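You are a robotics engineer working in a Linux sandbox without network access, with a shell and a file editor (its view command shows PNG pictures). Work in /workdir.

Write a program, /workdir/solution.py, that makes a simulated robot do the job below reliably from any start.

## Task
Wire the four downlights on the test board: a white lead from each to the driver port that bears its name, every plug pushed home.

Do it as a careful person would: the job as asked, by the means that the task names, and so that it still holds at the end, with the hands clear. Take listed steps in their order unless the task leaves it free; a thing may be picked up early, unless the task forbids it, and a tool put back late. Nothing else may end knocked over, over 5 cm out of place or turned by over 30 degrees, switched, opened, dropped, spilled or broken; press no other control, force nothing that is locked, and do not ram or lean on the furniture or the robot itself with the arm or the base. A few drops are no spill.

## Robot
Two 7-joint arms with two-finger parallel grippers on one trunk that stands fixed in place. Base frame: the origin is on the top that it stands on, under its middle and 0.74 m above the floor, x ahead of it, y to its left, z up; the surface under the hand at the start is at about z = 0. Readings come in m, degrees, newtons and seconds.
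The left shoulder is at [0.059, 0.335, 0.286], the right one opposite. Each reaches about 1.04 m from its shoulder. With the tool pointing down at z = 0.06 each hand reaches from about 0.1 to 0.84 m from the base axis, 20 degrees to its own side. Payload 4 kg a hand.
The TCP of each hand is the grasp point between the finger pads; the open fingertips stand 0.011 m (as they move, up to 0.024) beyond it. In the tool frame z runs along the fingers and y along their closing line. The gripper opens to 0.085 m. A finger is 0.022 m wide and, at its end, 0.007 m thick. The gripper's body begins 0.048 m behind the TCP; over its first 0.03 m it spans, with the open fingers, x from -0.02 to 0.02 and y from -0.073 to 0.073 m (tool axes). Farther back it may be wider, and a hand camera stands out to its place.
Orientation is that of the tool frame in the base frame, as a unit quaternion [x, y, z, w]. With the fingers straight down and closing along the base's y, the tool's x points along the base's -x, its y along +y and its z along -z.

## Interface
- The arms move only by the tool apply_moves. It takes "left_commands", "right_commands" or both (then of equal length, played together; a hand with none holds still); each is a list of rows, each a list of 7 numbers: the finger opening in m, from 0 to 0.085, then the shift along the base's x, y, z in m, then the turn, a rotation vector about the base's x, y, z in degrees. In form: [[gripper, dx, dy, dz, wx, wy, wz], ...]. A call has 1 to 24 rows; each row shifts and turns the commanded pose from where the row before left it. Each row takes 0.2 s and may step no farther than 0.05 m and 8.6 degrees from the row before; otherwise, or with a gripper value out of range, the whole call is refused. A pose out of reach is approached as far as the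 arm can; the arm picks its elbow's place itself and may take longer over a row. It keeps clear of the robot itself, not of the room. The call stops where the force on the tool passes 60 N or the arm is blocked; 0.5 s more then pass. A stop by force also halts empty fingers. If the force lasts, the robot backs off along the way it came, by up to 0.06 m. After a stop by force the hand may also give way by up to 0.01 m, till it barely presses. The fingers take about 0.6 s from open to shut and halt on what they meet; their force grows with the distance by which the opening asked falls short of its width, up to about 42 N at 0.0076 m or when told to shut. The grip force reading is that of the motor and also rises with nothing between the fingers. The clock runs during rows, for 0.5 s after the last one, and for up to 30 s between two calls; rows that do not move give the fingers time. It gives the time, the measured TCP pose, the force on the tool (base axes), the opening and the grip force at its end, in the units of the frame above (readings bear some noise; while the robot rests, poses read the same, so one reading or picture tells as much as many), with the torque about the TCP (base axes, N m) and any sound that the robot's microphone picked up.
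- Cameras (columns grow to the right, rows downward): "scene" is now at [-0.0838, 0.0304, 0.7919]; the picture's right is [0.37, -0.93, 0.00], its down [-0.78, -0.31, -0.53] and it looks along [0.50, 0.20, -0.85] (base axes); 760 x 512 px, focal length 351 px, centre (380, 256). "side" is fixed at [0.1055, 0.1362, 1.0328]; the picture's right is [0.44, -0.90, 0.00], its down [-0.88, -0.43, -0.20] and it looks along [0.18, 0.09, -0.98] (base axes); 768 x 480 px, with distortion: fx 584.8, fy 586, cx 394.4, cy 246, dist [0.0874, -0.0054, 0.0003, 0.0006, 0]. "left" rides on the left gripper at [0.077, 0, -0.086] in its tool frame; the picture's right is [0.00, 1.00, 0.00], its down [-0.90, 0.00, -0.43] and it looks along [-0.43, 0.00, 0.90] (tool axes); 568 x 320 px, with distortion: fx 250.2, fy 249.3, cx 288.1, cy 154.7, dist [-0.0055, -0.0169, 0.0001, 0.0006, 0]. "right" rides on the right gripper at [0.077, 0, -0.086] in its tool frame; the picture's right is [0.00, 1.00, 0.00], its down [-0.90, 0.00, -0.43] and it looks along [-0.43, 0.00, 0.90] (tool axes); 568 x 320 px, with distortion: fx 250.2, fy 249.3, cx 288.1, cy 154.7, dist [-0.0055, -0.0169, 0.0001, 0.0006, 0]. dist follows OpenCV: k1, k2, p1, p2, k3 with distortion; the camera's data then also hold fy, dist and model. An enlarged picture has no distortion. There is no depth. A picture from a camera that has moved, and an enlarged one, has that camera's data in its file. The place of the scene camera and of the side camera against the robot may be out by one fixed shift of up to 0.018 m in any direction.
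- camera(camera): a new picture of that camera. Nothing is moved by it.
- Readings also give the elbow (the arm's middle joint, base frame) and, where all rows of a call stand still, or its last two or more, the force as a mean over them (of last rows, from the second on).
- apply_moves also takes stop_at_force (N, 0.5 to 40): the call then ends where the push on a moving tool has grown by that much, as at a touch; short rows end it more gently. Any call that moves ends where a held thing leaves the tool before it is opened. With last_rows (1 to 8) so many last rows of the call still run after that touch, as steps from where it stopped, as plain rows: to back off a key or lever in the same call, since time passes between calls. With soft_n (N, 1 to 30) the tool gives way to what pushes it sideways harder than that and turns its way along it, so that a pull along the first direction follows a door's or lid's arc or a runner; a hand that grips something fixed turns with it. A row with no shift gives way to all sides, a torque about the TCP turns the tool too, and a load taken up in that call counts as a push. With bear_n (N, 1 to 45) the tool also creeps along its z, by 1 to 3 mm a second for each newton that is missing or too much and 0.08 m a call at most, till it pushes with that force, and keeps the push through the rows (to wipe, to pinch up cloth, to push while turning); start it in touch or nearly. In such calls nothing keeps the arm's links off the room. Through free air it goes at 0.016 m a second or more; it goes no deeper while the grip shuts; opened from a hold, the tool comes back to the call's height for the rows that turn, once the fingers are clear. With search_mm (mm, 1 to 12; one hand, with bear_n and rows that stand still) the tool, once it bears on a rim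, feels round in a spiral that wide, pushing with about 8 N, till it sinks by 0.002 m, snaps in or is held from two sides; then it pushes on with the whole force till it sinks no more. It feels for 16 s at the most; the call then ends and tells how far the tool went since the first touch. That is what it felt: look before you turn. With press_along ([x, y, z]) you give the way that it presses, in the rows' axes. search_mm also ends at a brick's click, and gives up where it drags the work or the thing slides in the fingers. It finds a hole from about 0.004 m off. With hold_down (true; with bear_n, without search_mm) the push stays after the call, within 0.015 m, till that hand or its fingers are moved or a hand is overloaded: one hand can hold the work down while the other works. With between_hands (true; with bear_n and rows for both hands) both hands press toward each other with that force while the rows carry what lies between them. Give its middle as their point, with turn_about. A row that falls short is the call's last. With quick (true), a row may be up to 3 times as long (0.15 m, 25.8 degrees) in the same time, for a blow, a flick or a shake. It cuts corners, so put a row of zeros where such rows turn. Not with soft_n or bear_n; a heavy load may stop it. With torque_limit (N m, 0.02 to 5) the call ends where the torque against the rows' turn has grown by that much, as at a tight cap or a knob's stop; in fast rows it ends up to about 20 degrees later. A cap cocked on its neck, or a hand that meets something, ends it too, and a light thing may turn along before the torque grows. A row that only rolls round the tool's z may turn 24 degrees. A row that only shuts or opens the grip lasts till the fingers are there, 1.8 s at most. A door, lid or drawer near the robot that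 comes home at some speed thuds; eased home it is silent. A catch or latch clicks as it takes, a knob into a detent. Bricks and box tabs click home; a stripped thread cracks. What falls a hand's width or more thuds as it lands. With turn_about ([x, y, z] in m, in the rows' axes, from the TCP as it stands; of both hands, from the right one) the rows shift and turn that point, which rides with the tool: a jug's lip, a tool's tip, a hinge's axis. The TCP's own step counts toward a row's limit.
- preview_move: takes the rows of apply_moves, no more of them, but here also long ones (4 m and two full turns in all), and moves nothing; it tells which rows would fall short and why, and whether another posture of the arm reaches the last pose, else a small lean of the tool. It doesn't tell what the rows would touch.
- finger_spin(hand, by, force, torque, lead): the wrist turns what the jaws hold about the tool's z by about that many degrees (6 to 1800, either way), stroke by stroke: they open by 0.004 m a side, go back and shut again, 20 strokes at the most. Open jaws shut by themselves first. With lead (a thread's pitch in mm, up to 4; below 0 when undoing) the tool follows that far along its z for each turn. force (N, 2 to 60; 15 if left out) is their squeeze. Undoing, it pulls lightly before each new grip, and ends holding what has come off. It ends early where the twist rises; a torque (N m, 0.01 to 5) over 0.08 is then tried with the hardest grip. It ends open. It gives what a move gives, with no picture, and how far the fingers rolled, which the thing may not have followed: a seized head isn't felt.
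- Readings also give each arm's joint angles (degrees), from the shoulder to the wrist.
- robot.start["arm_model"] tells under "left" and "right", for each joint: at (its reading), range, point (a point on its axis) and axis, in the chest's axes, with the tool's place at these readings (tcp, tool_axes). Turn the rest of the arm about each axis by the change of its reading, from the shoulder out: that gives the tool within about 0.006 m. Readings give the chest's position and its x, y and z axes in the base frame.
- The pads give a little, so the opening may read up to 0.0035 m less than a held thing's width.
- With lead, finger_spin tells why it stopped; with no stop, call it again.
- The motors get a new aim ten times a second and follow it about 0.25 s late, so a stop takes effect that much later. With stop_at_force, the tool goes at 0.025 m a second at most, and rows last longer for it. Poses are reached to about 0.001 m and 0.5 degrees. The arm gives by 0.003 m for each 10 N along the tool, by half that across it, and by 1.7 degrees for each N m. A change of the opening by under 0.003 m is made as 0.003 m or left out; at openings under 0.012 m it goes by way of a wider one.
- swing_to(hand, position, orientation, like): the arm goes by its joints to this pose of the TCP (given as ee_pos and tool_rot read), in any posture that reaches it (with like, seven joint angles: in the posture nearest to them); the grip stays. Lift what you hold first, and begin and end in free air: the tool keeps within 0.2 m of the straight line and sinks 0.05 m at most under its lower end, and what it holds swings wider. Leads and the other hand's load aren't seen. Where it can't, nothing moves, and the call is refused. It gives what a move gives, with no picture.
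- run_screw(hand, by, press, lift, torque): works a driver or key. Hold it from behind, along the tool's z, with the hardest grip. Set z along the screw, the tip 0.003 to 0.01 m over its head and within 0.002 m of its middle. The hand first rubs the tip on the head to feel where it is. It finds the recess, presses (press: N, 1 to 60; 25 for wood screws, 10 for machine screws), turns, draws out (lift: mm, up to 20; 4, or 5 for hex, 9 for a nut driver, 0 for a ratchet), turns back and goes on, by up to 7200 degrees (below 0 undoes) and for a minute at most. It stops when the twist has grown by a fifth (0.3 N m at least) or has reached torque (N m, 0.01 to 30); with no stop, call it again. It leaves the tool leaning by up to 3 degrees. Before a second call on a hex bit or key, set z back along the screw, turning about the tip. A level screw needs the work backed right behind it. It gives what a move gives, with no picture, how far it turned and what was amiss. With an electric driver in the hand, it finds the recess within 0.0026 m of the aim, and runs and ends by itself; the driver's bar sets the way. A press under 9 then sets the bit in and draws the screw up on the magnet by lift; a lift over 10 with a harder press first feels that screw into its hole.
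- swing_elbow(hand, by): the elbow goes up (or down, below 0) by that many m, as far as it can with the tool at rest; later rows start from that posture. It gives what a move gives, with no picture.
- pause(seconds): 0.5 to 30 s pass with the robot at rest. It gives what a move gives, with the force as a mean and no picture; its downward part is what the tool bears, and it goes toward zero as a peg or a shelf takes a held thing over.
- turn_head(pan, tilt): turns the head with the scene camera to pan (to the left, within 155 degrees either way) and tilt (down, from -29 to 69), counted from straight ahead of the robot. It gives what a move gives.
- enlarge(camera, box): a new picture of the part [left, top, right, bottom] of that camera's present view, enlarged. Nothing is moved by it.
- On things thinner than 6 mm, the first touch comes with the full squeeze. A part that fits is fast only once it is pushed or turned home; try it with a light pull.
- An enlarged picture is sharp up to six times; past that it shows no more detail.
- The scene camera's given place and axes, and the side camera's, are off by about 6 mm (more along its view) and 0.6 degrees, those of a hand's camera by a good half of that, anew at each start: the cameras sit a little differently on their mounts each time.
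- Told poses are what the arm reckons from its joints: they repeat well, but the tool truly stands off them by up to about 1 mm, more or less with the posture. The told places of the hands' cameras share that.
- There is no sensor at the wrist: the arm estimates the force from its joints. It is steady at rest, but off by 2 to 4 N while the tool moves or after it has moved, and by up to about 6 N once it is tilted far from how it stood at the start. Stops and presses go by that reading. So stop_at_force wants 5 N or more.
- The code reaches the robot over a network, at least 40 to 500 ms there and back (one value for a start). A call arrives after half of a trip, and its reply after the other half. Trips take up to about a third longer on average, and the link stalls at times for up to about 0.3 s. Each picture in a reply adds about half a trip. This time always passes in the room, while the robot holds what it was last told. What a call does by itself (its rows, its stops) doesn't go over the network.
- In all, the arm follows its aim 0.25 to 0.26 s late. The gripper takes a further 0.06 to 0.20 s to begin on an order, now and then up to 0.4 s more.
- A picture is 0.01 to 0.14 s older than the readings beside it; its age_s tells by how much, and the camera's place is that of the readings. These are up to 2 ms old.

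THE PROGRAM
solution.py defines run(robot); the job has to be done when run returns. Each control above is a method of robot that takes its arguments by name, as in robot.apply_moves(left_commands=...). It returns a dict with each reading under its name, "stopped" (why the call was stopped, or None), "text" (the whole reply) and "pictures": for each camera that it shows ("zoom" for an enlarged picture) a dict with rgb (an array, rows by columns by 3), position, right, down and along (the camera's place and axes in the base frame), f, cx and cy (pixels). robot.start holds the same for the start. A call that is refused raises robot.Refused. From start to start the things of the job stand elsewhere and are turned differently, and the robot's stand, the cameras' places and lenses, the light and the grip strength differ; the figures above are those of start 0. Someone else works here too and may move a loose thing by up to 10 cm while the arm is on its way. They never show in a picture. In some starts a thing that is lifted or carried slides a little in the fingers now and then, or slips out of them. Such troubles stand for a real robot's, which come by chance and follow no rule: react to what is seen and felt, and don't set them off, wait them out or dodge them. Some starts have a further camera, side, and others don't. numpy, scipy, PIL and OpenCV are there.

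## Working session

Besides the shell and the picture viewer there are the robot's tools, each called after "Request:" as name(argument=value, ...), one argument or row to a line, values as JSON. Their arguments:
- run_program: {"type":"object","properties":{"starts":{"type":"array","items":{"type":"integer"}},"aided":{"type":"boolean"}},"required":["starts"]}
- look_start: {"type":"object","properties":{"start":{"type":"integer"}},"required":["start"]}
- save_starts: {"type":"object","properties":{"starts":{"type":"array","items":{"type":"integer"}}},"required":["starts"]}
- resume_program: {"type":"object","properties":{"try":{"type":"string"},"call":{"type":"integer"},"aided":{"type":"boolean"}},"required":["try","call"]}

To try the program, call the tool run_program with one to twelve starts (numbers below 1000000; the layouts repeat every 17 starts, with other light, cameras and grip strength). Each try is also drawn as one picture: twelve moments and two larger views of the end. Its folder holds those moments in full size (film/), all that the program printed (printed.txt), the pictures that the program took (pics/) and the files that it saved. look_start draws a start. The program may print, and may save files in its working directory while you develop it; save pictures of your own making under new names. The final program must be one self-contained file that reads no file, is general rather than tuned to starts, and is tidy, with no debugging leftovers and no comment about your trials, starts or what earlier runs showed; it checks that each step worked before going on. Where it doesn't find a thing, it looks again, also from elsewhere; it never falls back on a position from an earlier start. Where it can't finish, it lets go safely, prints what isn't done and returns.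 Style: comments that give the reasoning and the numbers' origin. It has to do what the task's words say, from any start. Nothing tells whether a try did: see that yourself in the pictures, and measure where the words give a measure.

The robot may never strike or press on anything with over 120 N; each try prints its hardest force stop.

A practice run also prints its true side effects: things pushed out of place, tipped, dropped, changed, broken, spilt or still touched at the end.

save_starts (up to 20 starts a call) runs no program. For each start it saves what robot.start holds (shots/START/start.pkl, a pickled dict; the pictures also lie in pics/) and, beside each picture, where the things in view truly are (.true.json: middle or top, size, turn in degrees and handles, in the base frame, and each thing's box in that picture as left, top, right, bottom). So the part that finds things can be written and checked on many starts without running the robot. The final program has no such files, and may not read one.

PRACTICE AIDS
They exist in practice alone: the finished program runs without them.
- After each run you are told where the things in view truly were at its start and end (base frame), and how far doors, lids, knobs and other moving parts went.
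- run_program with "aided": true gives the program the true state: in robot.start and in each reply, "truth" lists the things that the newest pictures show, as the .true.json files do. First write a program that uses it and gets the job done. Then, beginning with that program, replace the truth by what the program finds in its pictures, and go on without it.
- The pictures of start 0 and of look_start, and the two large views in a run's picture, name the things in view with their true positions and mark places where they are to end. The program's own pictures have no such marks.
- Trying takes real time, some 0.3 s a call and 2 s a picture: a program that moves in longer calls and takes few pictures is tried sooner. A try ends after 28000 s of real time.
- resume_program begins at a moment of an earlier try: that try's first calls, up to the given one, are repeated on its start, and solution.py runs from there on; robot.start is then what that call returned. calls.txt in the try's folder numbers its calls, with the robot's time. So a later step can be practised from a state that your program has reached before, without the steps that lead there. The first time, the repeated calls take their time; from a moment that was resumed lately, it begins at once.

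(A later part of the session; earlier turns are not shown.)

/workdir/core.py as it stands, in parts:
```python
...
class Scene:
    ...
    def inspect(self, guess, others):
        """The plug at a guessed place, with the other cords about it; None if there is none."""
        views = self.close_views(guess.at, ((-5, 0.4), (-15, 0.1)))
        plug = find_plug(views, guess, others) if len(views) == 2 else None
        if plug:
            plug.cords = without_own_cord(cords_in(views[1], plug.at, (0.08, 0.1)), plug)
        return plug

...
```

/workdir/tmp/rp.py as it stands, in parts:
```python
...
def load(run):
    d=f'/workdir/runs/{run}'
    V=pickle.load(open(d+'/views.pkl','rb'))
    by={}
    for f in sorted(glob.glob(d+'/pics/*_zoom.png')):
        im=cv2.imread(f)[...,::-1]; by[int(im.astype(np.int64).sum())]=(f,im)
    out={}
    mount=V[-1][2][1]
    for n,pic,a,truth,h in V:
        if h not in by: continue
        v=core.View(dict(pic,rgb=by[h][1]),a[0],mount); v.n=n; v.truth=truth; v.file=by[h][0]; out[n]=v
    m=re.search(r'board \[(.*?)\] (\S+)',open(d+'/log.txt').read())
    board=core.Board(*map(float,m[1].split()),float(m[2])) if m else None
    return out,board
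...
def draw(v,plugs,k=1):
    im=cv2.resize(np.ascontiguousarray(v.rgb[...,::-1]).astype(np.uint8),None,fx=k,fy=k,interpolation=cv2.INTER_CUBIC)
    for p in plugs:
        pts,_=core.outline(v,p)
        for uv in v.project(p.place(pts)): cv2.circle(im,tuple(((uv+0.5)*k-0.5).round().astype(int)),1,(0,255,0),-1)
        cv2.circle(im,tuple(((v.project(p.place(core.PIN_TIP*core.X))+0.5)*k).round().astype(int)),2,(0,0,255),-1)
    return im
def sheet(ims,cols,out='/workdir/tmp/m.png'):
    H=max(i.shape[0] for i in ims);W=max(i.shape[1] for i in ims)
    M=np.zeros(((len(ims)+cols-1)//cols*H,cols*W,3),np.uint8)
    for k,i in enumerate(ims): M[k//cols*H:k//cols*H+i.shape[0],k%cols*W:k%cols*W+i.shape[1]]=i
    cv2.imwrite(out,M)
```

```bash
cd /workdir; cat > lg.sh <<'EOF'
#!/bin/bash
# usage: lg.sh run [extra grep -v pattern]
grep -v '^      #' /workdir/runs/$1/log.txt | grep -v "${2:-^    inspect.* -> (}" | cut -c1-230
EOF
chmod +x lg.sh; ./lg.sh 009_start0
```

```text
  board [0.2129 0.2592 0.0002] 0.0015062388250791552 {0: 6, 1: 7, 2: 4, 3: 5, 6: 0, 7: 1, 4: 2, 5: 3} [-0.0037 -0.0027 -0.0056  0.0036  0.0022 -0.0028]
  survey @ 24 69 8 of 8 | *[?]0.384,-0.077 h-78 *[?]0.327,0.043 h-73 *[?]0.285,0.045 h-90 *[?]0.439,0.127 h-82 *[?]0.283,0.424 h104 *[?]0.298,0.545 h93 *[?]0.334,0.549 h85 *[?]0.362,0.633 h99
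> tug [] @ 69 95.1
> move_plug [(0.2846 0.0453 0.0058 h-90 p-1.8 r-1) (0.3229 -0.0358 0.0067 h-90 p0.0 r0)] @ 77 102.2
  > pick [G(t0 c1 l-16 f0 u0.001)] @ 77 102.2
  survey @ 89 106 8 of 8 | [?]0.384,-0.077 h-78 [?]0.323,-0.035 h-90 [?]0.326,0.043 h-73 [?]0.439,0.127 h-82 [?]0.283,0.424 h104 *[?]0.316,0.472 h77 [?]0.298,0.545 h93 [?]0.362,0.633 h99
  paired [(0, 0.508)]
> plug_in [(0.3228 -0.0367 0.0089 h-87 p-8.6 r-1) G(t45 c1 l0 f0.001 u0.0005) 1] @ 110 154.3
  > pick [G(t45 c1 l0 f0.001 u0.0005)] @ 110 154.3
  in_hand [-1.7  0.6  0.1] share 0.00 true-est [-1.7 -0.3 -0.6] tilt 1 @ 119
    ! # 121 went: [0.0029, 0.0022, -0.0109] heard: snap stopped in row 5: sank z 0.0673
  gap 1 -0.9 true-est [ 0.1  0.8 -0.7] tilt 0 @ 128
  survey @ 128 140 7 of 7 | [?]0.384,-0.077 h-78 [?]0.326,0.043 h-73 [?]0.439,0.127 h-82 [?]0.283,0.424 h104 [0]0.316,0.472 h77 [?]0.298,0.545 h93 [?]0.362,0.633 h99
> move_plug [(0.3165 0.4721 0.0066 h77 p-1.7 r1) (0.3429 0.4742 0.0067 h90 p0.0 r0)] @ 144 217.1
  > pick [G(t0 c1 l0 f0 u0.005)] @ 144 217.1
  survey @ 156 169 7 of 7 | [?]0.384,-0.077 h-78 [?]0.326,0.043 h-73 [?]0.439,0.127 h-82 [?]0.283,0.424 h104 [0]0.343,0.473 h90 [?]0.298,0.545 h93 [?]0.362,0.633 h99
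> plug_in [(0.3431 0.4753 0.0062 h84 p-0.5 r1) G(t45 c1 l0 f0.001 u0.0005) 7] @ 173 262.9
  > pick [G(t45 c1 l0 f0.001 u0.0005)] @ 173 262.9
  in_hand [ 0.9 -0.3 -0.7] share 0.00 true-est [0.3 0.3 0.3] tilt 1 @ 182
    ! # 184 went: [0.0024, 0.0, -0.0111] heard: snap stopped in row 5: sank z 0.07
  gap 7 -0.8 true-est [ 0.1  0.8 -0.5] tilt 1 @ 191
  survey @ 191 207 6 of 6 | [?]0.384,-0.077 h-78 [?]0.326,0.043 h-73 [?]0.439,0.127 h-82 [?]0.277,0.417 h88 [?]0.298,0.545 h93 [?]0.362,0.633 h99
> tug [] @ 207 329.2
> move_plug [(0.2982 0.5450 0.0063 h93 p0.3 r1) (0.4029 0.6142 0.0067 h90 p0.0 r0)] @ 211 333.1
  > pick [G(t20 c-1 l0 f-0.008 u0.001)] @ 211 333.1
  survey @ 223 240 6 of 6 | [?]0.384,-0.077 h-78 *[?]0.315,0.111 h-99 [?]0.439,0.127 h-82 [?]0.277,0.417 h88 [?]0.403,0.615 h90 [?]0.362,0.633 h99
  paired [(1, 0.512)]
> plug_in [(0.4020 0.6141 0.0066 h88 p-0.2 r1) G(t45 c1 l0 f0.001 u0.0005) 2] @ 248 387.9
  > pick [G(t45 c1 l0 f0.001 u0.0005)] @ 248 387.9
  in_hand [ 1.3 -0.2 -0.1] share 0.00 true-est [ 0.  -0.1  0.3] tilt 1 @ 257
    ! # 259 went: [0.0018, 0.0021, -0.0043] z 0.074
  in_hand [-0.1  0.2 -0.2] share 0.00 true-est [0.4 0.1 0.2] tilt 3 @ 260
  gap 2 3.7 true-est [1.1 1.8 3.3] tilt 3 @ 267
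    ! # 271 heard: snap z 0.0667
  gap 2 -0.7 true-est [1.1 0.8 0.3] tilt 3 @ 278
  survey @ 278 290 5 of 5 | [?]0.384,-0.077 h-78 [1]0.315,0.111 h-99 [?]0.439,0.127 h-82 [?]0.277,0.417 h88 [?]0.362,0.633 h99
> move_plug [(0.3140 0.1086 0.0063 h-97 p-0.4 r-1) (0.3629 0.1242 0.0067 h-90 p0.0 r0)] @ 294 484.5
  > pick [G(t0 c-1 l8 f0 u0.001)] @ 294 484.5
  survey @ 306 323 5 of 5 | [?]0.386,-0.067 h-93 [1]0.363,0.124 h-90 [?]0.439,0.127 h-82 [?]0.277,0.417 h88 [?]0.362,0.633 h99
> move_plug [(0.3663 0.1215 0.0058 h-83 p-0.0 r-1) (0.3529 0.1042 0.0067 h-90 p0.0 r0)] @ 327 535.1
  > pick [G(t0 c-1 l0 f0 u0.005)] @ 327 535.1
  survey @ 339 352 5 of 5 | [?]0.386,-0.067 h-93 [1]0.353,0.104 h-90 [?]0.439,0.127 h-82 [?]0.277,0.417 h88 [?]0.362,0.633 h99
> plug_in [(0.3545 0.1033 0.0070 h-86 p-0.1 r-1) G(t45 c1 l0 f0.001 u0.0005) 4] @ 356 581.1
  > pick [G(t45 c1 l0 f0.001 u0.0005)] @ 356 581.1
  in_hand [-1.  -0.2  0.4] share 0.00 true-est [-0.5 -0.5  0.1] tilt 1 @ 365
    ! # 367 went: [0.0032, 0.001, -0.0136] heard: snap stopped in row 5: sank z 0.0684
  gap 4 -0.9 true-est [ 0.1  0.8 -0.5] tilt 1 @ 374
  survey @ 374 394 4 of 4 | [?]0.439,0.127 h-82 *[?]0.350,0.143,0.012 h-38 *[?]0.285,0.360,0.013 h64 [?]0.362,0.633 h99
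> tug [] @ 394 651.0
> move_plug [(0.2847 0.3597 0.0124 h64 p-31.5 r7) (0.3229 0.4342 0.0067 h90 p0.0 r0)] @ 398 655.2
  > pick [G(t20 c1 l8 f0 u0.001)] @ 398 655.2
  survey @ 410 431 4 of 4 | [?]0.439,0.127 h-82 [?]0.350,0.132,0.011 h-29 *[?]0.315,0.409,0.011 h54 [?]0.362,0.633 h99
  paired []
> tug [] @ 431 708.4
> move_plug [(0.3507 0.1317 0.0117 h-29 p-28.7 r-3) (0.3529 0.0642 0.0067 h-90 p0.0 r0)] @ 435 711.8
  > pick [G(t0 c1 l0 f0 u0.001)] @ 435 711.8
  survey @ 447 464 4 of 4 | [?]0.352,0.065 h-90 [?]0.439,0.127 h-82 *[?]0.322,0.419,0.010 h45 [?]0.362,0.633 h99
  paired []
> tug [] @ 464 756.1
> move_plug [(0.3223 0.4192 0.0106 h46 p-19.5 r5) (0.3429 0.4742 0.0067 h90 p0.0 r0)] @ 468 761.2
  > pick [G(t20 c1 l0 f0 u0.001)] @ 468 761.2
  survey @ 480 501 4 of 4 | [?]0.347,0.069 h-64 [?]0.439,0.127 h-82 *[?]0.342,0.461,0.010 h64 [?]0.362,0.633 h99
  paired []
> tug [] @ 501 812.5
> move_plug [(0.3465 0.0690 0.0067 h-63 p-3.6 r-1) (0.3429 -0.0058 0.0067 h-90 p0.0 r0)] @ 505 817.1
  > pick [G(t20 c1 l0 f0 u0.001)] @ 505 817.1
  survey @ 517 538 4 of 4 | [?]0.339,0.002 h-82 [?]0.439,0.127 h-82 [?]0.342,0.450 h59 [?]0.362,0.633 h99
  paired []
> tug [] @ 538 871.5
> move_plug [(0.4389 0.1267 0.0062 h-82 p-0.7 r-1) (0.4329 0.0542 0.0067 h-90 p0.0 r0)] @ 542 876.5
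  > pick [G(t0 c-1 l0 f0 u0.001)] @ 542 876.5
  survey @ 554 571 4 of 4 | [?]0.339,0.002 h-82 [?]0.433,0.054 h-90 [?]0.342,0.450 h59 *[?]0.373,0.561 h100
  paired [(2, 0.511)]
> plug_in [(0.3728 0.5610 0.0066 h100 p0.0 r1) G(t45 c1 l0 f0.001 u0.0005) 6] @ 575 925.4
  > pick [G(t45 c1 l0 f0.001 u0.0005)] @ 575 925.4
  in_hand [ 0.6 -0.4 -0.3] share 0.00 true-est [-0.   0.8  1.2] tilt 0 @ 584
    ! # 586 went: [0.0027, 0.0, -0.0116] heard: snap stopped in row 5: sank z 0.0704
  gap 6 -0.0 true-est [1.1 0.8 0.5] tilt 3 @ 593
  survey @ 593 613 3 of 3 | [3]0.337,0.008 h-80 *[2]0.460,0.016 h-42 [3]0.342,0.450 h59
> plug_in [(0.4605 0.0163 0.0073 h-42 p1.0 r-1) G(t45 c1 l0 f0.001 u0.0005) 0] @ 617 1005.2
  > pick [G(t45 c1 l0 f0.001 u0.0005)] @ 617 1005.2
  in_hand [ 0.  -0.2 -0.1] share 0.00 true-est [-0.2 -0.3  0.4] tilt 1 @ 626
    ! # 628 went: [0.0002, 0.0005, -0.0026] z 0.0744
  in_hand [-0.2 -0.1  0. ] share 0.00 true-est [-0.2  0.3  0.2] tilt 1 @ 629
  gap 0 4.4 true-est [0.1 0.8 4.3] tilt 1 @ 636
    ! # 640 heard: snap z 0.0659
  gap 0 -0.6 true-est [1.1 0.8 0.3] tilt 2 @ 647
  survey @ 647 659 2 of 2 | [3]0.337,0.008 h-80 [3]0.342,0.450 h59
> move_plug [(0.3370 0.0082 0.0065 h-81 p-0.5 r-1) (0.3329 0.0042 0.0067 h-90 p0.0 r0)] @ 663 1099.9
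  > pick [G(t-20 c1 l0 f0 u0.001)] @ 663 1099.9
  survey @ 675 688 2 of 2 | [3]0.333,0.004 h-90 [3]0.342,0.450 h59
> plug_in [(0.3314 0.0067 0.0066 h-84 p-0.3 r-1) G(t45 c1 l0 f0.001 u0.0005) 5] @ 692 1145.2
  > pick [G(t45 c1 l0 f0.001 u0.0005)] @ 692 1145.2
  in_hand [-0.5 -0.  -0.1] share 0.00 true-est [-0.6  0.5  0.5] tilt 1 @ 701
    ! # 703 went: [0.0019, 0.0001, -0.0047] heard: snap stopped in row 5: sank z 0.0745
  gap 5 1.7 true-est [1.1 0.8 2.5] tilt 2 @ 710
  survey @ 710 726 1 of 1 | *[3]0.320,0.458 h69
> move_plug [(0.3196 0.4577 0.0060 h69 p-0.7 r1) (0.3429 0.4542 0.0067 h90 p0.0 r0)] @ 730 1214.8
  > pick [G(t-20 c1 l0 f0 u0.001)] @ 730 1214.8
  survey @ 742 755 1 of 1 | [3]0.343,0.454 h90
> move_plug [(0.3430 0.4581 0.0057 h64 p-1.4 r0) (0.3429 0.4542 0.0067 h90 p0.0 r0)] @ 759 1259.1
  > pick [G(t0 c1 l0 f0 u0.001)] @ 759 1259.1
  survey @ 771 784 1 of 1 | [3]0.343,0.454 h90
> move_plug [(0.3429 0.4568 0.0062 h64 p-0.9 r0) (0.3429 0.4542 0.0067 h90 p0.0 r0)] @ 788 1304.2
  > pick [G(t0 c1 l0 f0 u0.001)] @ 788 1304.2
  survey @ 800 813 1 of 1 | [3]0.342,0.454 h90
> move_plug [(0.3420 0.4555 0.0060 h65 p-1.2 r1) (0.3429 0.4542 0.0067 h90 p0.0 r0)] @ 817 1349.9
  > pick [G(t0 c1 l0 f0 u0.001)] @ 817 1349.9
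  survey @ 829 842 1 of 1 | [3]0.343,0.455 h90
> move_plug [(0.3435 0.4547 0.0064 h68 p-1.0 r-0) (0.3429 0.4542 0.0067 h90 p0.0 r0)] @ 846 1394.0
  > pick [G(t0 c1 l0 f0 u0.001)] @ 846 1394.0
  survey @ 858 871 1 of 1 | [3]0.342,0.454 h90
> move_plug [(0.3429 0.4549 0.0070 h69 p-0.4 r-5) (0.3429 0.4542 0.0067 h90 p0.0 r0)] @ 875 1438.2
  > pick [G(t0 c1 l0 f0 u0.001)] @ 875 1438.2
  survey @ 887 900 1 of 1 | [3]0.343,0.454 h90
> move_plug [(0.3434 0.4538 0.0075 h68 p-0.8 r-6) (0.3429 0.4542 0.0067 h90 p0.0 r0)] @ 904 1482.4
  > pick [G(t0 c1 l0 f0 u0.001)] @ 904 1482.4
  survey @ 916 929 1 of 1 | [3]0.343,0.455 h90
> move_plug [(0.3433 0.4555 0.0077 h69 p-0.7 r-7) (0.3429 0.4542 0.0067 h90 p0.0 r0)] @ 933 1527.1
  > pick [G(t0 c1 l0 f0 u0.001)] @ 933 1527.1
  survey @ 945 958 1 of 1 | [3]0.342,0.454 h90
> move_plug [(0.3422 0.4533 0.0062 h68 p-1.0 r0) (0.3429 0.4542 0.0067 h90 p0.0 r0)] @ 962 1573.3
  > pick [G(t0 c1 l0 f0 u0.001)] @ 962 1573.3
  survey @ 974 987 1 of 1 | [3]0.343,0.454 h90
> move_plug [(0.3422 0.4547 0.0087 h69 p0.6 r-12) (0.3429 0.4542 0.0067 h90 p0.0 r0)] @ 991 1619.3
  > pick [G(t0 c1 l0 f0 u0.001)] @ 991 1619.3
  survey @ 1003 1016 1 of 1 | [3]0.342,0.455 h90
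> move_plug [(0.3407 0.4539 0.0082 h69 p0.8 r-15) (0.3429 0.4542 0.0067 h90 p0.0 r0)] @ 1020 1664.7
  > pick [G(t0 c1 l0 f0 u0.001)] @ 1020 1664.7
  survey @ 1032 1045 1 of 1 | [3]0.343,0.454 h90
> move_plug [(0.3417 0.4539 0.0088 h68 p0.9 r-13) (0.3429 0.4542 0.0067 h90 p0.0 r0)] @ 1049 1710.0
  > pick [G(t0 c1 l0 f0 u0.001)] @ 1049 1710.0
  survey @ 1061 1074 1 of 1 | [3]0.343,0.454 h90
> move_plug [(0.3417 0.4542 0.0083 h67 p0.4 r-12) (0.3429 0.4542 0.0067 h90 p0.0 r0)] @ 1078 1754.8
  > pick [G(t-20 c1 l0 f0 u0.001)] @ 1078 1754.8
  survey @ 1090 1103 1 of 1 | [3]0.343,0.453 h90
> move_plug [(0.3415 0.4540 0.0089 h69 p0.9 r-13) (0.3429 0.4542 0.0067 h90 p0.0 r0)] @ 1107 1797.2
  > pick [G(t0 c1 l0 f0 u0.001)] @ 1107 1797.2
  survey @ 1119 1132 1 of 1 | [3]0.343,0.454 h90
> move_plug [(0.3420 0.4538 0.0076 h68 p0.4 r-12) (0.3429 0.4542 0.0067 h90 p0.0 r0)] @ 1136 1842.0
  > pick [G(t0 c1 l0 f0 u0.001)] @ 1136 1842.0
  survey @ 1148 1161 1 of 1 | [3]0.343,0.454 h90
> move_plug [(0.3411 0.4543 0.0078 h68 p0.4 r-13) (0.3429 0.4542 0.0067 h90 p0.0 r0)] @ 1165 1886.5
  > pick [G(t0 c1 l0 f0 u0.001)] @ 1165 1886.5
  survey @ 1177 1190 1 of 1 | [3]0.343,0.454 h90
> move_plug [(0.3418 0.4544 0.0083 h69 p0.4 r-14) (0.3429 0.4542 0.0067 h90 p0.0 r0)] @ 1194 1931.0
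  > pick [G(t0 c1 l0 f0 u0.001)] @ 1194 1931.0
  survey @ 1206 1219 1 of 1 | [3]0.343,0.454 h90
> move_plug [(0.3419 0.4542 0.0087 h69 p0.5 r-13) (0.3429 0.4542 0.0067 h90 p0.0 r0)] @ 1223 1975.7
  > pick [G(t0 c1 l0 f0 u0.001)] @ 1223 1975.7
  survey @ 1235 1248 1 of 1 | [3]0.343,0.454 h90
> move_plug [(0.3422 0.4528 0.0090 h67 p1.0 r-12) (0.3429 0.4542 0.0067 h90 p0.0 r0)] @ 1252 2020.5
  > pick [G(t0 c1 l0 f0 u0.001)] @ 1252 2020.5
    ! # 1261 stopped in row 4: the force on the tool changed by as much as was asked; the commanded pose now lies on the row's line, as far along as the tool got z 0.0275
  survey @ 1264 1277 1 of 1 | [3]0.343,0.454 h90
> move_plug [(0.3422 0.4528 0.0080 h68 p0.1 r-13) (0.3429 0.4542 0.0067 h90 p0.0 r0)] @ 1281 2065.4
  > pick [G(t0 c1 l0 f0 u0.001)] @ 1281 2065.4
  survey @ 1293 1306 1 of 1 | [3]0.343,0.454 h90
> move_plug [(0.3418 0.4539 0.0079 h68 p0.8 r-14) (0.3429 0.4542 0.0067 h90 p0.0 r0)] @ 1310 2109.8
  > pick [G(t0 c1 l0 f0 u0.001)] @ 1310 2109.8
  survey @ 1322 1335 1 of 1 | [3]0.343,0.454 h90
> move_plug [(0.3424 0.4534 0.0090 h67 p0.7 r-12) (0.3429 0.4542 0.0067 h90 p0.0 r0)] @ 1339 2154.3
  > pick [G(t0 c1 l0 f0 u0.001)] @ 1339 2154.3
  survey @ 1351 1364 1 of 1 | [3]0.342,0.454 h90
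> move_plug [(0.3411 0.4540 0.0077 h69 p0.2 r-14) (0.3429 0.4542 0.0067 h90 p0.0 r0)] @ 1368 2198.4
  > pick [G(t0 c1 l0 f0 u0.001)] @ 1368 2198.4
  survey @ 1380 1393 1 of 1 | [3]0.343,0.453 h90
> move_plug [(0.3422 0.4542 0.0084 h69 p0.5 r-12) (0.3429 0.4542 0.0067 h90 p0.0 r0)] @ 1397 2242.9
  > pick [G(t0 c1 l0 f0 u0.001)] @ 1397 2242.9
  survey @ 1409 1422 1 of 1 | [3]0.343,0.454 h90
> move_plug [(0.3422 0.4537 0.0086 h67 p0.7 r-14) (0.3429 0.4542 0.0067 h90 p0.0 r0)] @ 1426 2288.3
  > pick [G(t0 c1 l0 f0 u0.001)] @ 1426 2288.3
  survey @ 1438 1451 1 of 1 | [3]0.343,0.454 h90
> move_plug [(0.3417 0.4543 0.0082 h70 p0.8 r-12) (0.3429 0.4542 0.0067 h90 p0.0 r0)] @ 1455 2332.8
  > pick [G(t0 c1 l0 f0 u0.001)] @ 1455 2332.8
  survey @ 1467 1480 1 of 1 | [3]0.343,0.454 h90
> move_plug [(0.3415 0.4539 0.0080 h69 p0.7 r-14) (0.3429 0.4542 0.0067 h90 p0.0 r0)] @ 1484 2378.1
  > pick [G(t0 c1 l0 f0 u0.001)] @ 1484 2378.1
  survey @ 1496 1509 1 of 1 | [3]0.343,0.454 h90
real 2519 calls 1509
```

```bash
cd /workdir/tmp; grep '^      # \(25[7-9]\|26[0-1]\|27[01]\|62[7-9]\|63[9]\|640\|70[1-4]\) ' ../runs/009_start0/log.txt | cut -c7-150 | sed 's/ q \[.*//' ; python - <<'EOF'
from rp import *
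V,b=load('009_start0')
ns=[n for n in V if 700<n<=710]+[n for n in V if 256<n<=267][:2]+[max(V)-4]
print(ns)
sheet([draw(V[n],[]) for n in ns],3)
EOF
```

```text
# 258 421.4 apply 4 {'stop_at_force': 10} [0.2487, 0.4291, 0.0852] F [0.6, 0.2, -0.5] o 0.0133
# 259 439.3 apply 5 {'bear_n': 45, 'press_along': [0, 0, -1], 'search_mm': 5} [0.2505, 0.4318, 0.074] F [-2.4, -3.0, 7.3] o 0.0128
# 261 441.3 apply 2  [0.2506, 0.4318, 0.074] F [1.4, 1.2, -1.4] o 0.0248
# 270 456.4 apply 2  [0.2516, 0.4306, 0.0716] F [1.3, -1.9, 0.1] o 0.0133
# 271 458.1 apply 5 {'bear_n': 45, 'press_along': [0, 0, -1]} [0.252, 0.4301, 0.0667] F [2.7, -4.6, 41.6] o 0.0128
# 627 1033.9 apply 4 {'stop_at_force': 10} [0.248, -0.031, 0.0823] F [2.6, 0.4, 0.4] o 0.0128
# 628 1051.4 apply 5 {'bear_n': 45, 'press_along': [0, 0, -1], 'search_mm': 5} [0.2492, -0.0295, 0.0744] F [0.0, 0.4, 7.3] o 0.0128
# 639 1069.5 apply 2  [0.2491, -0.0308, 0.0712] F [0.4, 0.4, -1.7] o 0.0133
# 640 1071.1 apply 5 {'bear_n': 45, 'press_along': [0, 0, -1]} [0.2497, -0.0302, 0.0659] F [1.7, 7.6, 43.8] o 0.0128
# 702 1179.2 apply 4 {'stop_at_force': 10} [0.2313, 0.2363, 0.088] F [0.1, 0.6, 0.4] o 0.0133
# 703 1183.9 apply 5 {'bear_n': 45, 'press_along': [0, 0, -1], 'search_mm': 5} [0.2338, 0.2369, 0.0745] F [0.9, 1.7, 5.4] o 0.0128
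# 704 1185.6 apply 2  [0.2338, 0.237, 0.075] F [0.7, 1.1, 2.2] o 0.0248
[701, 708, 710, 257, 260, 1505]
```

View /workdir/tmp/m.png

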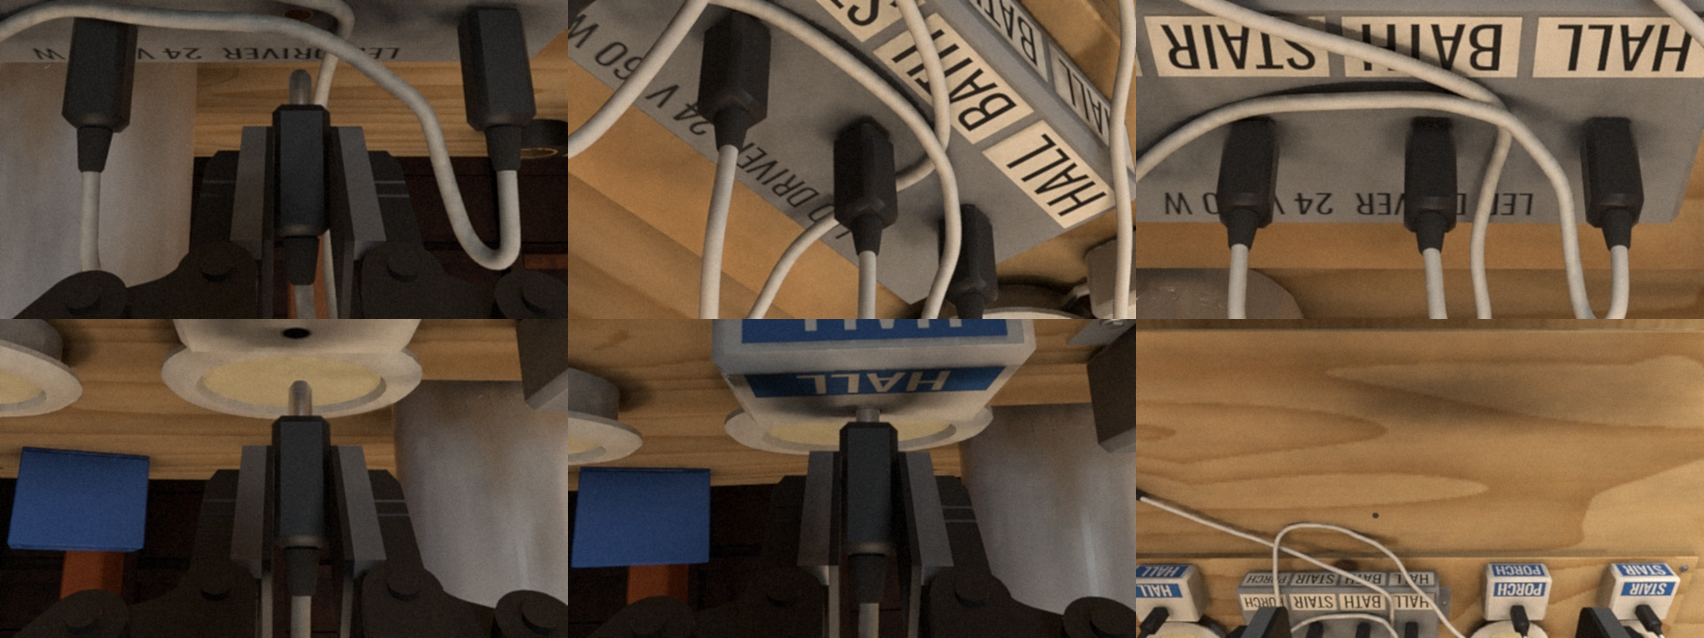

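```bash
cd /workdir; cat > lg.py <<'EOF'
"""compact log: lg.py run [from_call [to_call]]"""
import sys,re
L=[l.rstrip() for l in open(f'/workdir/runs/{sys.argv[1]}/log.txt') if not l.startswith('      #')]
lo=int(sys.argv[2]) if len(sys.argv)>2 else 0; hi=int(sys.argv[3]) if len(sys.argv)>3 else 1e9
def P(m): return f'({float(m[1]):.3f},{float(m[2]):.3f}'+(f',{float(m[3]):.3f}' if float(m[3])>0.0095 else '')+f' h{m[4]}'+(f' p{float(m[5]):.0f}' if abs(float(m[5]))>5 else '')+')'
out=[];cur='';n=0
for l in L:
    m=re.search(r'(?:@|! #) (\d+)',l); n=int(m[1]) if m else n
    if not lo<=n<=hi: continue
    l=re.sub(r'\((\S+) (\S+) (\S+) h(\S+) p(\S+) r\S+?\)',P,l)
    if l.startswith('> tug'): out.append(cur); cur='TUG'; continue
    if l.startswith('>'):
        if cur!='TUG': out.append(cur); cur=''
        cur+=re.sub(r' G\(t45 c1 l0 f0.001 u0.0005\)','',re.sub(r' @ (\d+) .*',r' @\1',l[1:])).replace('move_plug','mv').replace('plug_in','IN').replace('[','').replace(']','')
    elif l.startswith('  > pick'):
        if ' IN ' not in cur: cur+=' '+l.split('G(')[1].split(')')[0].replace(' f0 ',' ').replace(' l0','').replace(' u0.001','')
    elif l.startswith('  survey'):
        a,b=l.split('|'); t=a.split()
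        cur+=f' |S{int(t[3])-int(t[2])}'+(f' ONLY {t[4]}/{t[6]}' if t[4]!=t[6] else '')+''.join(' *'+x for x in re.findall(r'\*(\S+ \S+)',b))
    elif l.startswith('    inspect'):
        if l.rstrip().split(' @')[0].endswith('None'): cur+=' x'
    elif l.startswith('  paired'): cur+=' '+l.strip().replace('paired ','P')
    elif l.startswith('  in_hand'):
        v=[list(map(float,x.split())) for x in re.findall(r'\[(.*?)\]',l)]; t=re.search(r'tilt (\d+)',l)
        if 'NOT' in l or any(abs(x)>2.5 for y in v for x in y) or t and int(t[1])>4: cur+=' HAND'+re.sub(r'\s+',' ',l[9:]).replace('share 0.00 ','')
    elif l.startswith('  gap'): t=l.split(); cur+=f' gap{t[2]}'
    elif l.startswith('    !'):
        l=l[8:].replace('heard: ','').replace('stopped in row 5: sank','').replace('the force on the tool changed by as much as was asked; the commanded pose now lies on the row\'s line, as far along as the tool got','FORCE')
        cur+=' snap' if re.match(r'\d+ (went: \[.*?\] )?snap\s+z',l) else ' {'+l+'}'
    elif l.startswith('  board'): pass
    else: cur+=' <'+l.strip()+'>'
out.append(cur)
last=None;k=0
for o in out:
    if o: print(o[:420])
EOF
python lg.py 009_start1; echo; python lg.py 009_start2; echo; python lg.py 009_start3 0 200
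```

```text
 |S45 *[?]0.292,-0.031 h-92 *[?]0.379,0.008 h-93 *[?]0.347,0.053 h-88 *[?]0.406,0.136 h-118 *[?]0.312,0.480 h88 *[?]0.404,0.516 h97 *[?]0.324,0.564 h92 *[?]0.371,0.617 h83
TUG mv (0.312,0.480 h88) (0.403,0.596 h90) @73 t0 c-1 f-0.008 |S21 *[?]0.304,0.096 h-102 P[(0, 0.509)]
 IN (0.404,0.596 h88 p-10) 7 @114 snap gap-0.9 |S16 *[0]0.298,0.066 h-138
 mv (0.298,0.066 h-138) (0.313,-0.014 h-90) @152 t20 c-1 |S13
 IN (0.312,-0.014 h-98) 1 @181 snap gap-1.2 |S12
TUG mv (0.346,0.053 h-88) (0.343,-0.014 h-90) @215 t0 c1 |S17 *[?]0.327,0.497 h91 P[(1, 0.511)]
 IN (0.344,-0.015 h-90) 4 @252 snap gap-0.8 |S16 *[1]0.329,0.520 h91
 IN (0.329,0.520 h90) 2 @290 snap gap-0.8 |S12
TUG mv (0.379,0.008 h-93) (0.383,-0.064 h-90) @324 t0 c-1 |S17 *[?]0.403,0.447 h88 P[(2, 0.512)]
 IN (0.403,0.447 h88) 6 @357 snap gap-0.6 |S20 *[2]0.396,-0.089 h-70 *[3]0.331,0.108 h-96
 IN (0.397,-0.089 h-70) 0 @399 snap gap-0.8 |S12
 IN (0.330,0.108 h-96) 5 @433 snap gap-0.2 |S12
 mv (0.369,0.619 h66) (0.363,0.616 h90) @467 t0 c1 |S17
 IN (0.367,0.620 h76) G(t40 c1 l0 f0.001 u0.0005) 3 @500 {511 went: [-0.0002, 0.0006, -0.0024] z 0.0718} gap4.5 snap gap-1.4 |S0 gap-0.7 gap-1.1 gap-0.5 gap-0.9 gap-0.7 gap-0.9 gap-0.8 gap-0.2 <real 971 calls 562>

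 |S45 *[?]0.317,-0.120 h-90 *[?]0.294,-0.017 h-91 *[?]0.435,0.003 h-90 *[?]0.314,0.069 h-96 *[?]0.310,0.392 h91 *[?]0.302,0.494 h89 *[?]0.431,0.515 h90 *[?]0.337,0.579 h89
TUG mv (0.295,-0.017 h-91) (0.353,-0.090 h-90) @73 t0 c-1 |S21 *[?]0.299,0.419 h92 P[(0, 0.511)]
 IN (0.353,-0.089 h-90) 1 @110 {121 went: [-0.0011, 0.0011, -0.0029] z 0.0745} gap5.3 snap gap-0.1 |S20 *[0]0.299,0.432 h93
 mv (0.299,0.431 h93) (0.372,0.430 h90) @168 t0 c1 |S17
 IN (0.376,0.435 h80) 7 @201 snap gap0.1 |S12
TUG mv (0.309,0.391 h93) (0.372,0.460 h90) @235 t0 c-1 |S17 *[?]0.318,-0.048 h-91 P[(1, 0.511)]
 mv (0.318,-0.048 h-91) (0.343,-0.050 h-90) @268 t0 c1 |S13
 IN (0.342,-0.050 h-89) 4 @297 snap gap0.6 x |S24 *[1]0.361,0.476 h71
 mv (0.361,0.476 h72) (0.372,0.480 h90) @343 t-20 c1 |S17
 mv (0.372,0.482 h84) (0.392,0.480 h90) @376 t-20 c1 |S17
 mv (0.393,0.482 h80) (0.402,0.470 h90) @409 t-20 c1 |S17
 mv (0.404,0.473 h79) (0.352,0.450 h90) @442 t-20 c1 |S17
 IN (0.350,0.452 h98) 2 @475 snap gap0.1 |S20 *[?]0.285,0.109 h-80 *[?]0.348,0.593 h109
TUG mv (0.285,0.109 h-80) (0.323,-0.000 h-90) @517 t0 c-1 l-16 |S17 *[?]0.332,0.503 h76 P[(2, 0.504)]
 IN (0.431,0.514 h90) 6 @550 HAND [ 1.5 -0.1 -0.3] true-est [-1.5 -1.1 -1. ] tilt 9 @ 559 {561 went: [0.0039, 0.0029, -0.0038] z 0.0793} HAND [-2.5 -0. -0.2] true-est [-2.6 -0.9 -0.4] tilt 3 @ 562 gap5.5 snap gap-0.5 |S16 *[3]0.446,-0.023 h-39
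 IN (0.446,-0.023 h-39) 0 @600 {611 went: [0.0002, 0.0023, -0.0028] z 0.0743} gap4.4 snap gap-0.4 |S12
 IN (0.325,0.001 h-87) 5 @646 {657 went: [0.0013, 0.0019, -0.0031] z 0.0778} gap5.2 snap gap1.0 |S16 *[2]0.310,0.531 h93
 mv (0.310,0.531 h93) (0.352,0.510 h90) @696 t0 c-1 |S13
 IN (0.352,0.513 h95) 3 @725 {736 went: [0.0003, -0.0008, -0.0036] z 0.0753} gap5.7 snap gap0.1 |S0 gap-0.9 gap-1.2 gap0.3 gap-0.4 gap-0.4 gap-0.2 gap-0.3 gap0.0 <real 1406 calls 787>

 |S45 *[?]0.322,-0.040 h-84 *[?]0.300,0.063 h-90 *[?]0.369,0.065 h-91 *[?]0.421,0.157 h-91 *[?]0.393,0.457 h92 *[?]0.299,0.575 h90 *[?]0.350,0.575 h92 *[?]0.425,0.669 h89
TUG mv (0.299,0.575 h90) (0.344,0.660 h90) @73 t20 c1 |S17 *[?]0.302,0.151 h-95 P[(0, 0.51)]
 IN (0.344,0.661 h89 p-10) 7 @106 snap gap-0.6 {133 thud z 0.2702} x x x x x x x x x |S80 *[0]0.260,0.135,0.017 h-113
```

```bash
cd /workdir/tmp; python - <<'EOF'
from rp import *
V,b=load('009_start3')
ns=[n for n in V if 120<n<=206]
print(ns)
sheet([draw(V[n],[]) for n in ns[:8]+ns[-1:]],3)
EOF
grep '^      # \(11[5-9]\|12[0-9]\|13[0-5]\) ' ../runs/009_start3/log.txt | cut -c7-150 | sed 's/ q \[.*\]//'
```

```text
[122, 124, 126, 128, 130, 132, 134, 136, 138, 140, 142, 144, 146, 148, 150, 152, 154, 156, 158, 160, 162, 164, 166, 168, 170, 172, 174, 176, 178, 180, 182, 184, 186, 188, 190, 192, 194, 196, 198, 200, 202, 204, 206]
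# 116 193.5 apply 4 {'stop_at_force': 10} [0.2325, 0.3805, 0.0893] F [0.5, 0.2, -0.1] o 0.0129
# 117 198.4 apply 5 {'bear_n': 45, 'press_along': [0, 0, -1], 'search_mm': 5} [0.235, 0.3793, 0.0708] F [-2.9, -2.9, 3.9] o 0.0129 q [-22, 54, -
# 118 199.9 apply 2  [0.235, 0.3793, 0.0708] F [-3.3, -2.5, 3.1] o 0.0248
# 119 201.4 apply 4  [0.2674, 0.3796, 0.094] F [-1.8, -0.9, -0.5] o 0.0248
# 120 203.3 apply 6  [0.2675, 0.3804, 0.25] F [-0.8, -2.0, -0.4] o 0.0248
# 121 205.8 apply 9  [0.2788, 0.4589, 0.2098] F [-1.1, -1.2, -2.6] o 0.0853
# 123 208.5 apply 9  [0.3161, 0.3797, 0.2095] F [-1.8, 0.9, 0.2] o 0.0853
# 125 211.6 apply 9  [0.4135, 0.7116, 0.2697] F [-2.0, 0.2, -0.3] o 0.0853
# 127 213.6 apply 5  [0.4135, 0.5504, 0.2705] F [-2.2, 0.2, -1.9] o 0.0853
# 129 215.5 apply 5  [0.4135, 0.3905, 0.2701] F [-1.4, 1.1, 0.2] o 0.0853
# 131 217.4 apply 5  [0.4138, 0.2305, 0.2697] F [-3.6, -0.6, -0.1] o 0.0853
# 133 219.4 apply 5  [0.4135, 0.0707, 0.2702] F [-2.6, -0.2, 0.5] o 0.0853 heard: thud
# 135 221.4 apply 5  [0.4138, -0.0889, 0.2698] F [-1.2, -0.8, -0.8] o 0.0853
```

View /workdir/tmp/m.png

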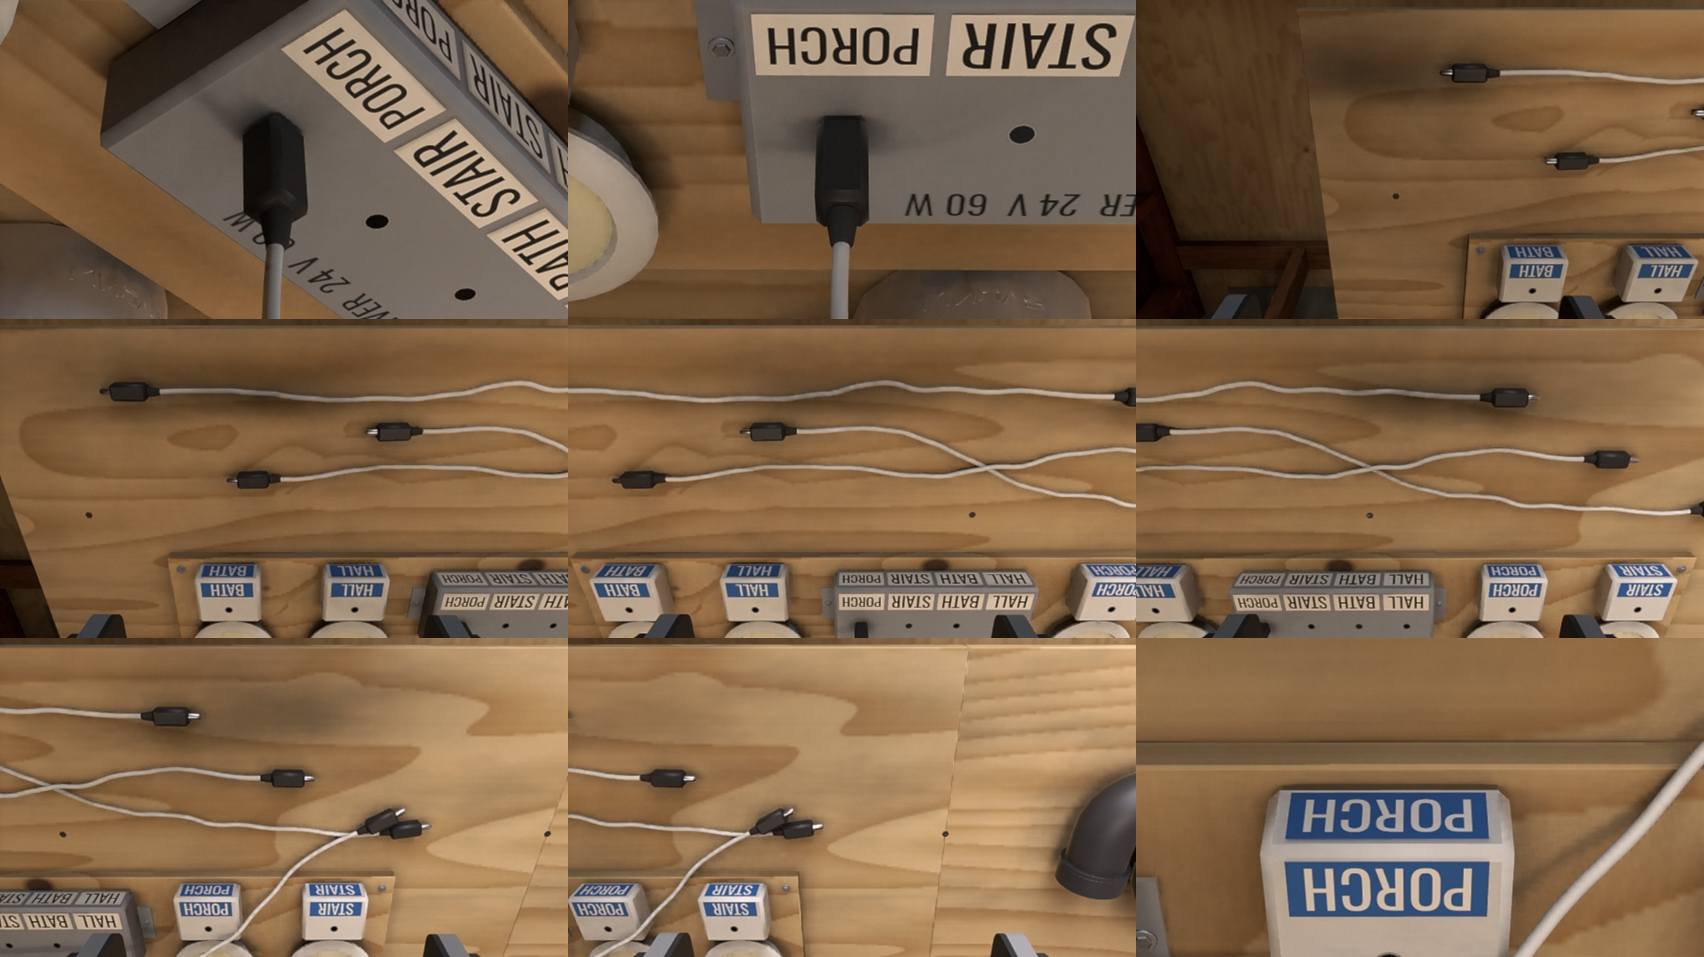

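```bash
cd /workdir; ls; ls src tmp runs | head -80; wc -l src/*.py; cat build.sh; cat solution.py
```

```text
__pycache__
build.sh
core.py
dev.py
lg.py
lg.sh
lib.py
pics
runs
shots
solution.py
src
start0
tmp
runs:
002_start0
003_start0
004_start0
005_start0
005_start1
005_start11
005_start12
005_start2
005_start3
005_start4
005_start5
005_start6
005_start7
005_start8
005_start9
006_start0
007_start17
007_start18
007_start19
007_start20
007_start21
007_start22
007_start23
007_start24
007_start25
007_start26
007_start27
007_start28
008_start29
008_start30
008_start31
008_start32
008_start33
009_start0
009_start1
009_start2
009_start3

src:
a_head.py
b_hand.py
c_view.py
d_board.py
e_plug.py
f_arm.py
g_plan.py
h_job.py

tmp:
a.png
cal.py
cat.py
ds.pkl
ds.py
ev.py
k.py
m.png
m_scene_0.png
m_scene_1.png
m_scene_2.png
m_scene_3.png
m_scene_4.png
m_side_0.png
m_side_1.png
m_side_2.png
m_side_3.png
m_side_4.png
mont.py
rp.py
t1.py
t2.py
t3.py
t4.py
t5.py
t6.py
t7.py
t8.py
tr.py
tri.py
   64 src/a_head.py
   44 src/b_hand.py
   81 src/c_view.py
  143 src/d_board.py
  235 src/e_plug.py
  148 src/f_arm.py
   68 src/g_plan.py
  515 src/h_job.py
 1298 total
#!/bin/bash
cd /workdir; cat src/*.py > core.py
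import sys
sys.path.insert(0,'/workdir')
import dev
def run(robot): dev.run(robot)
```

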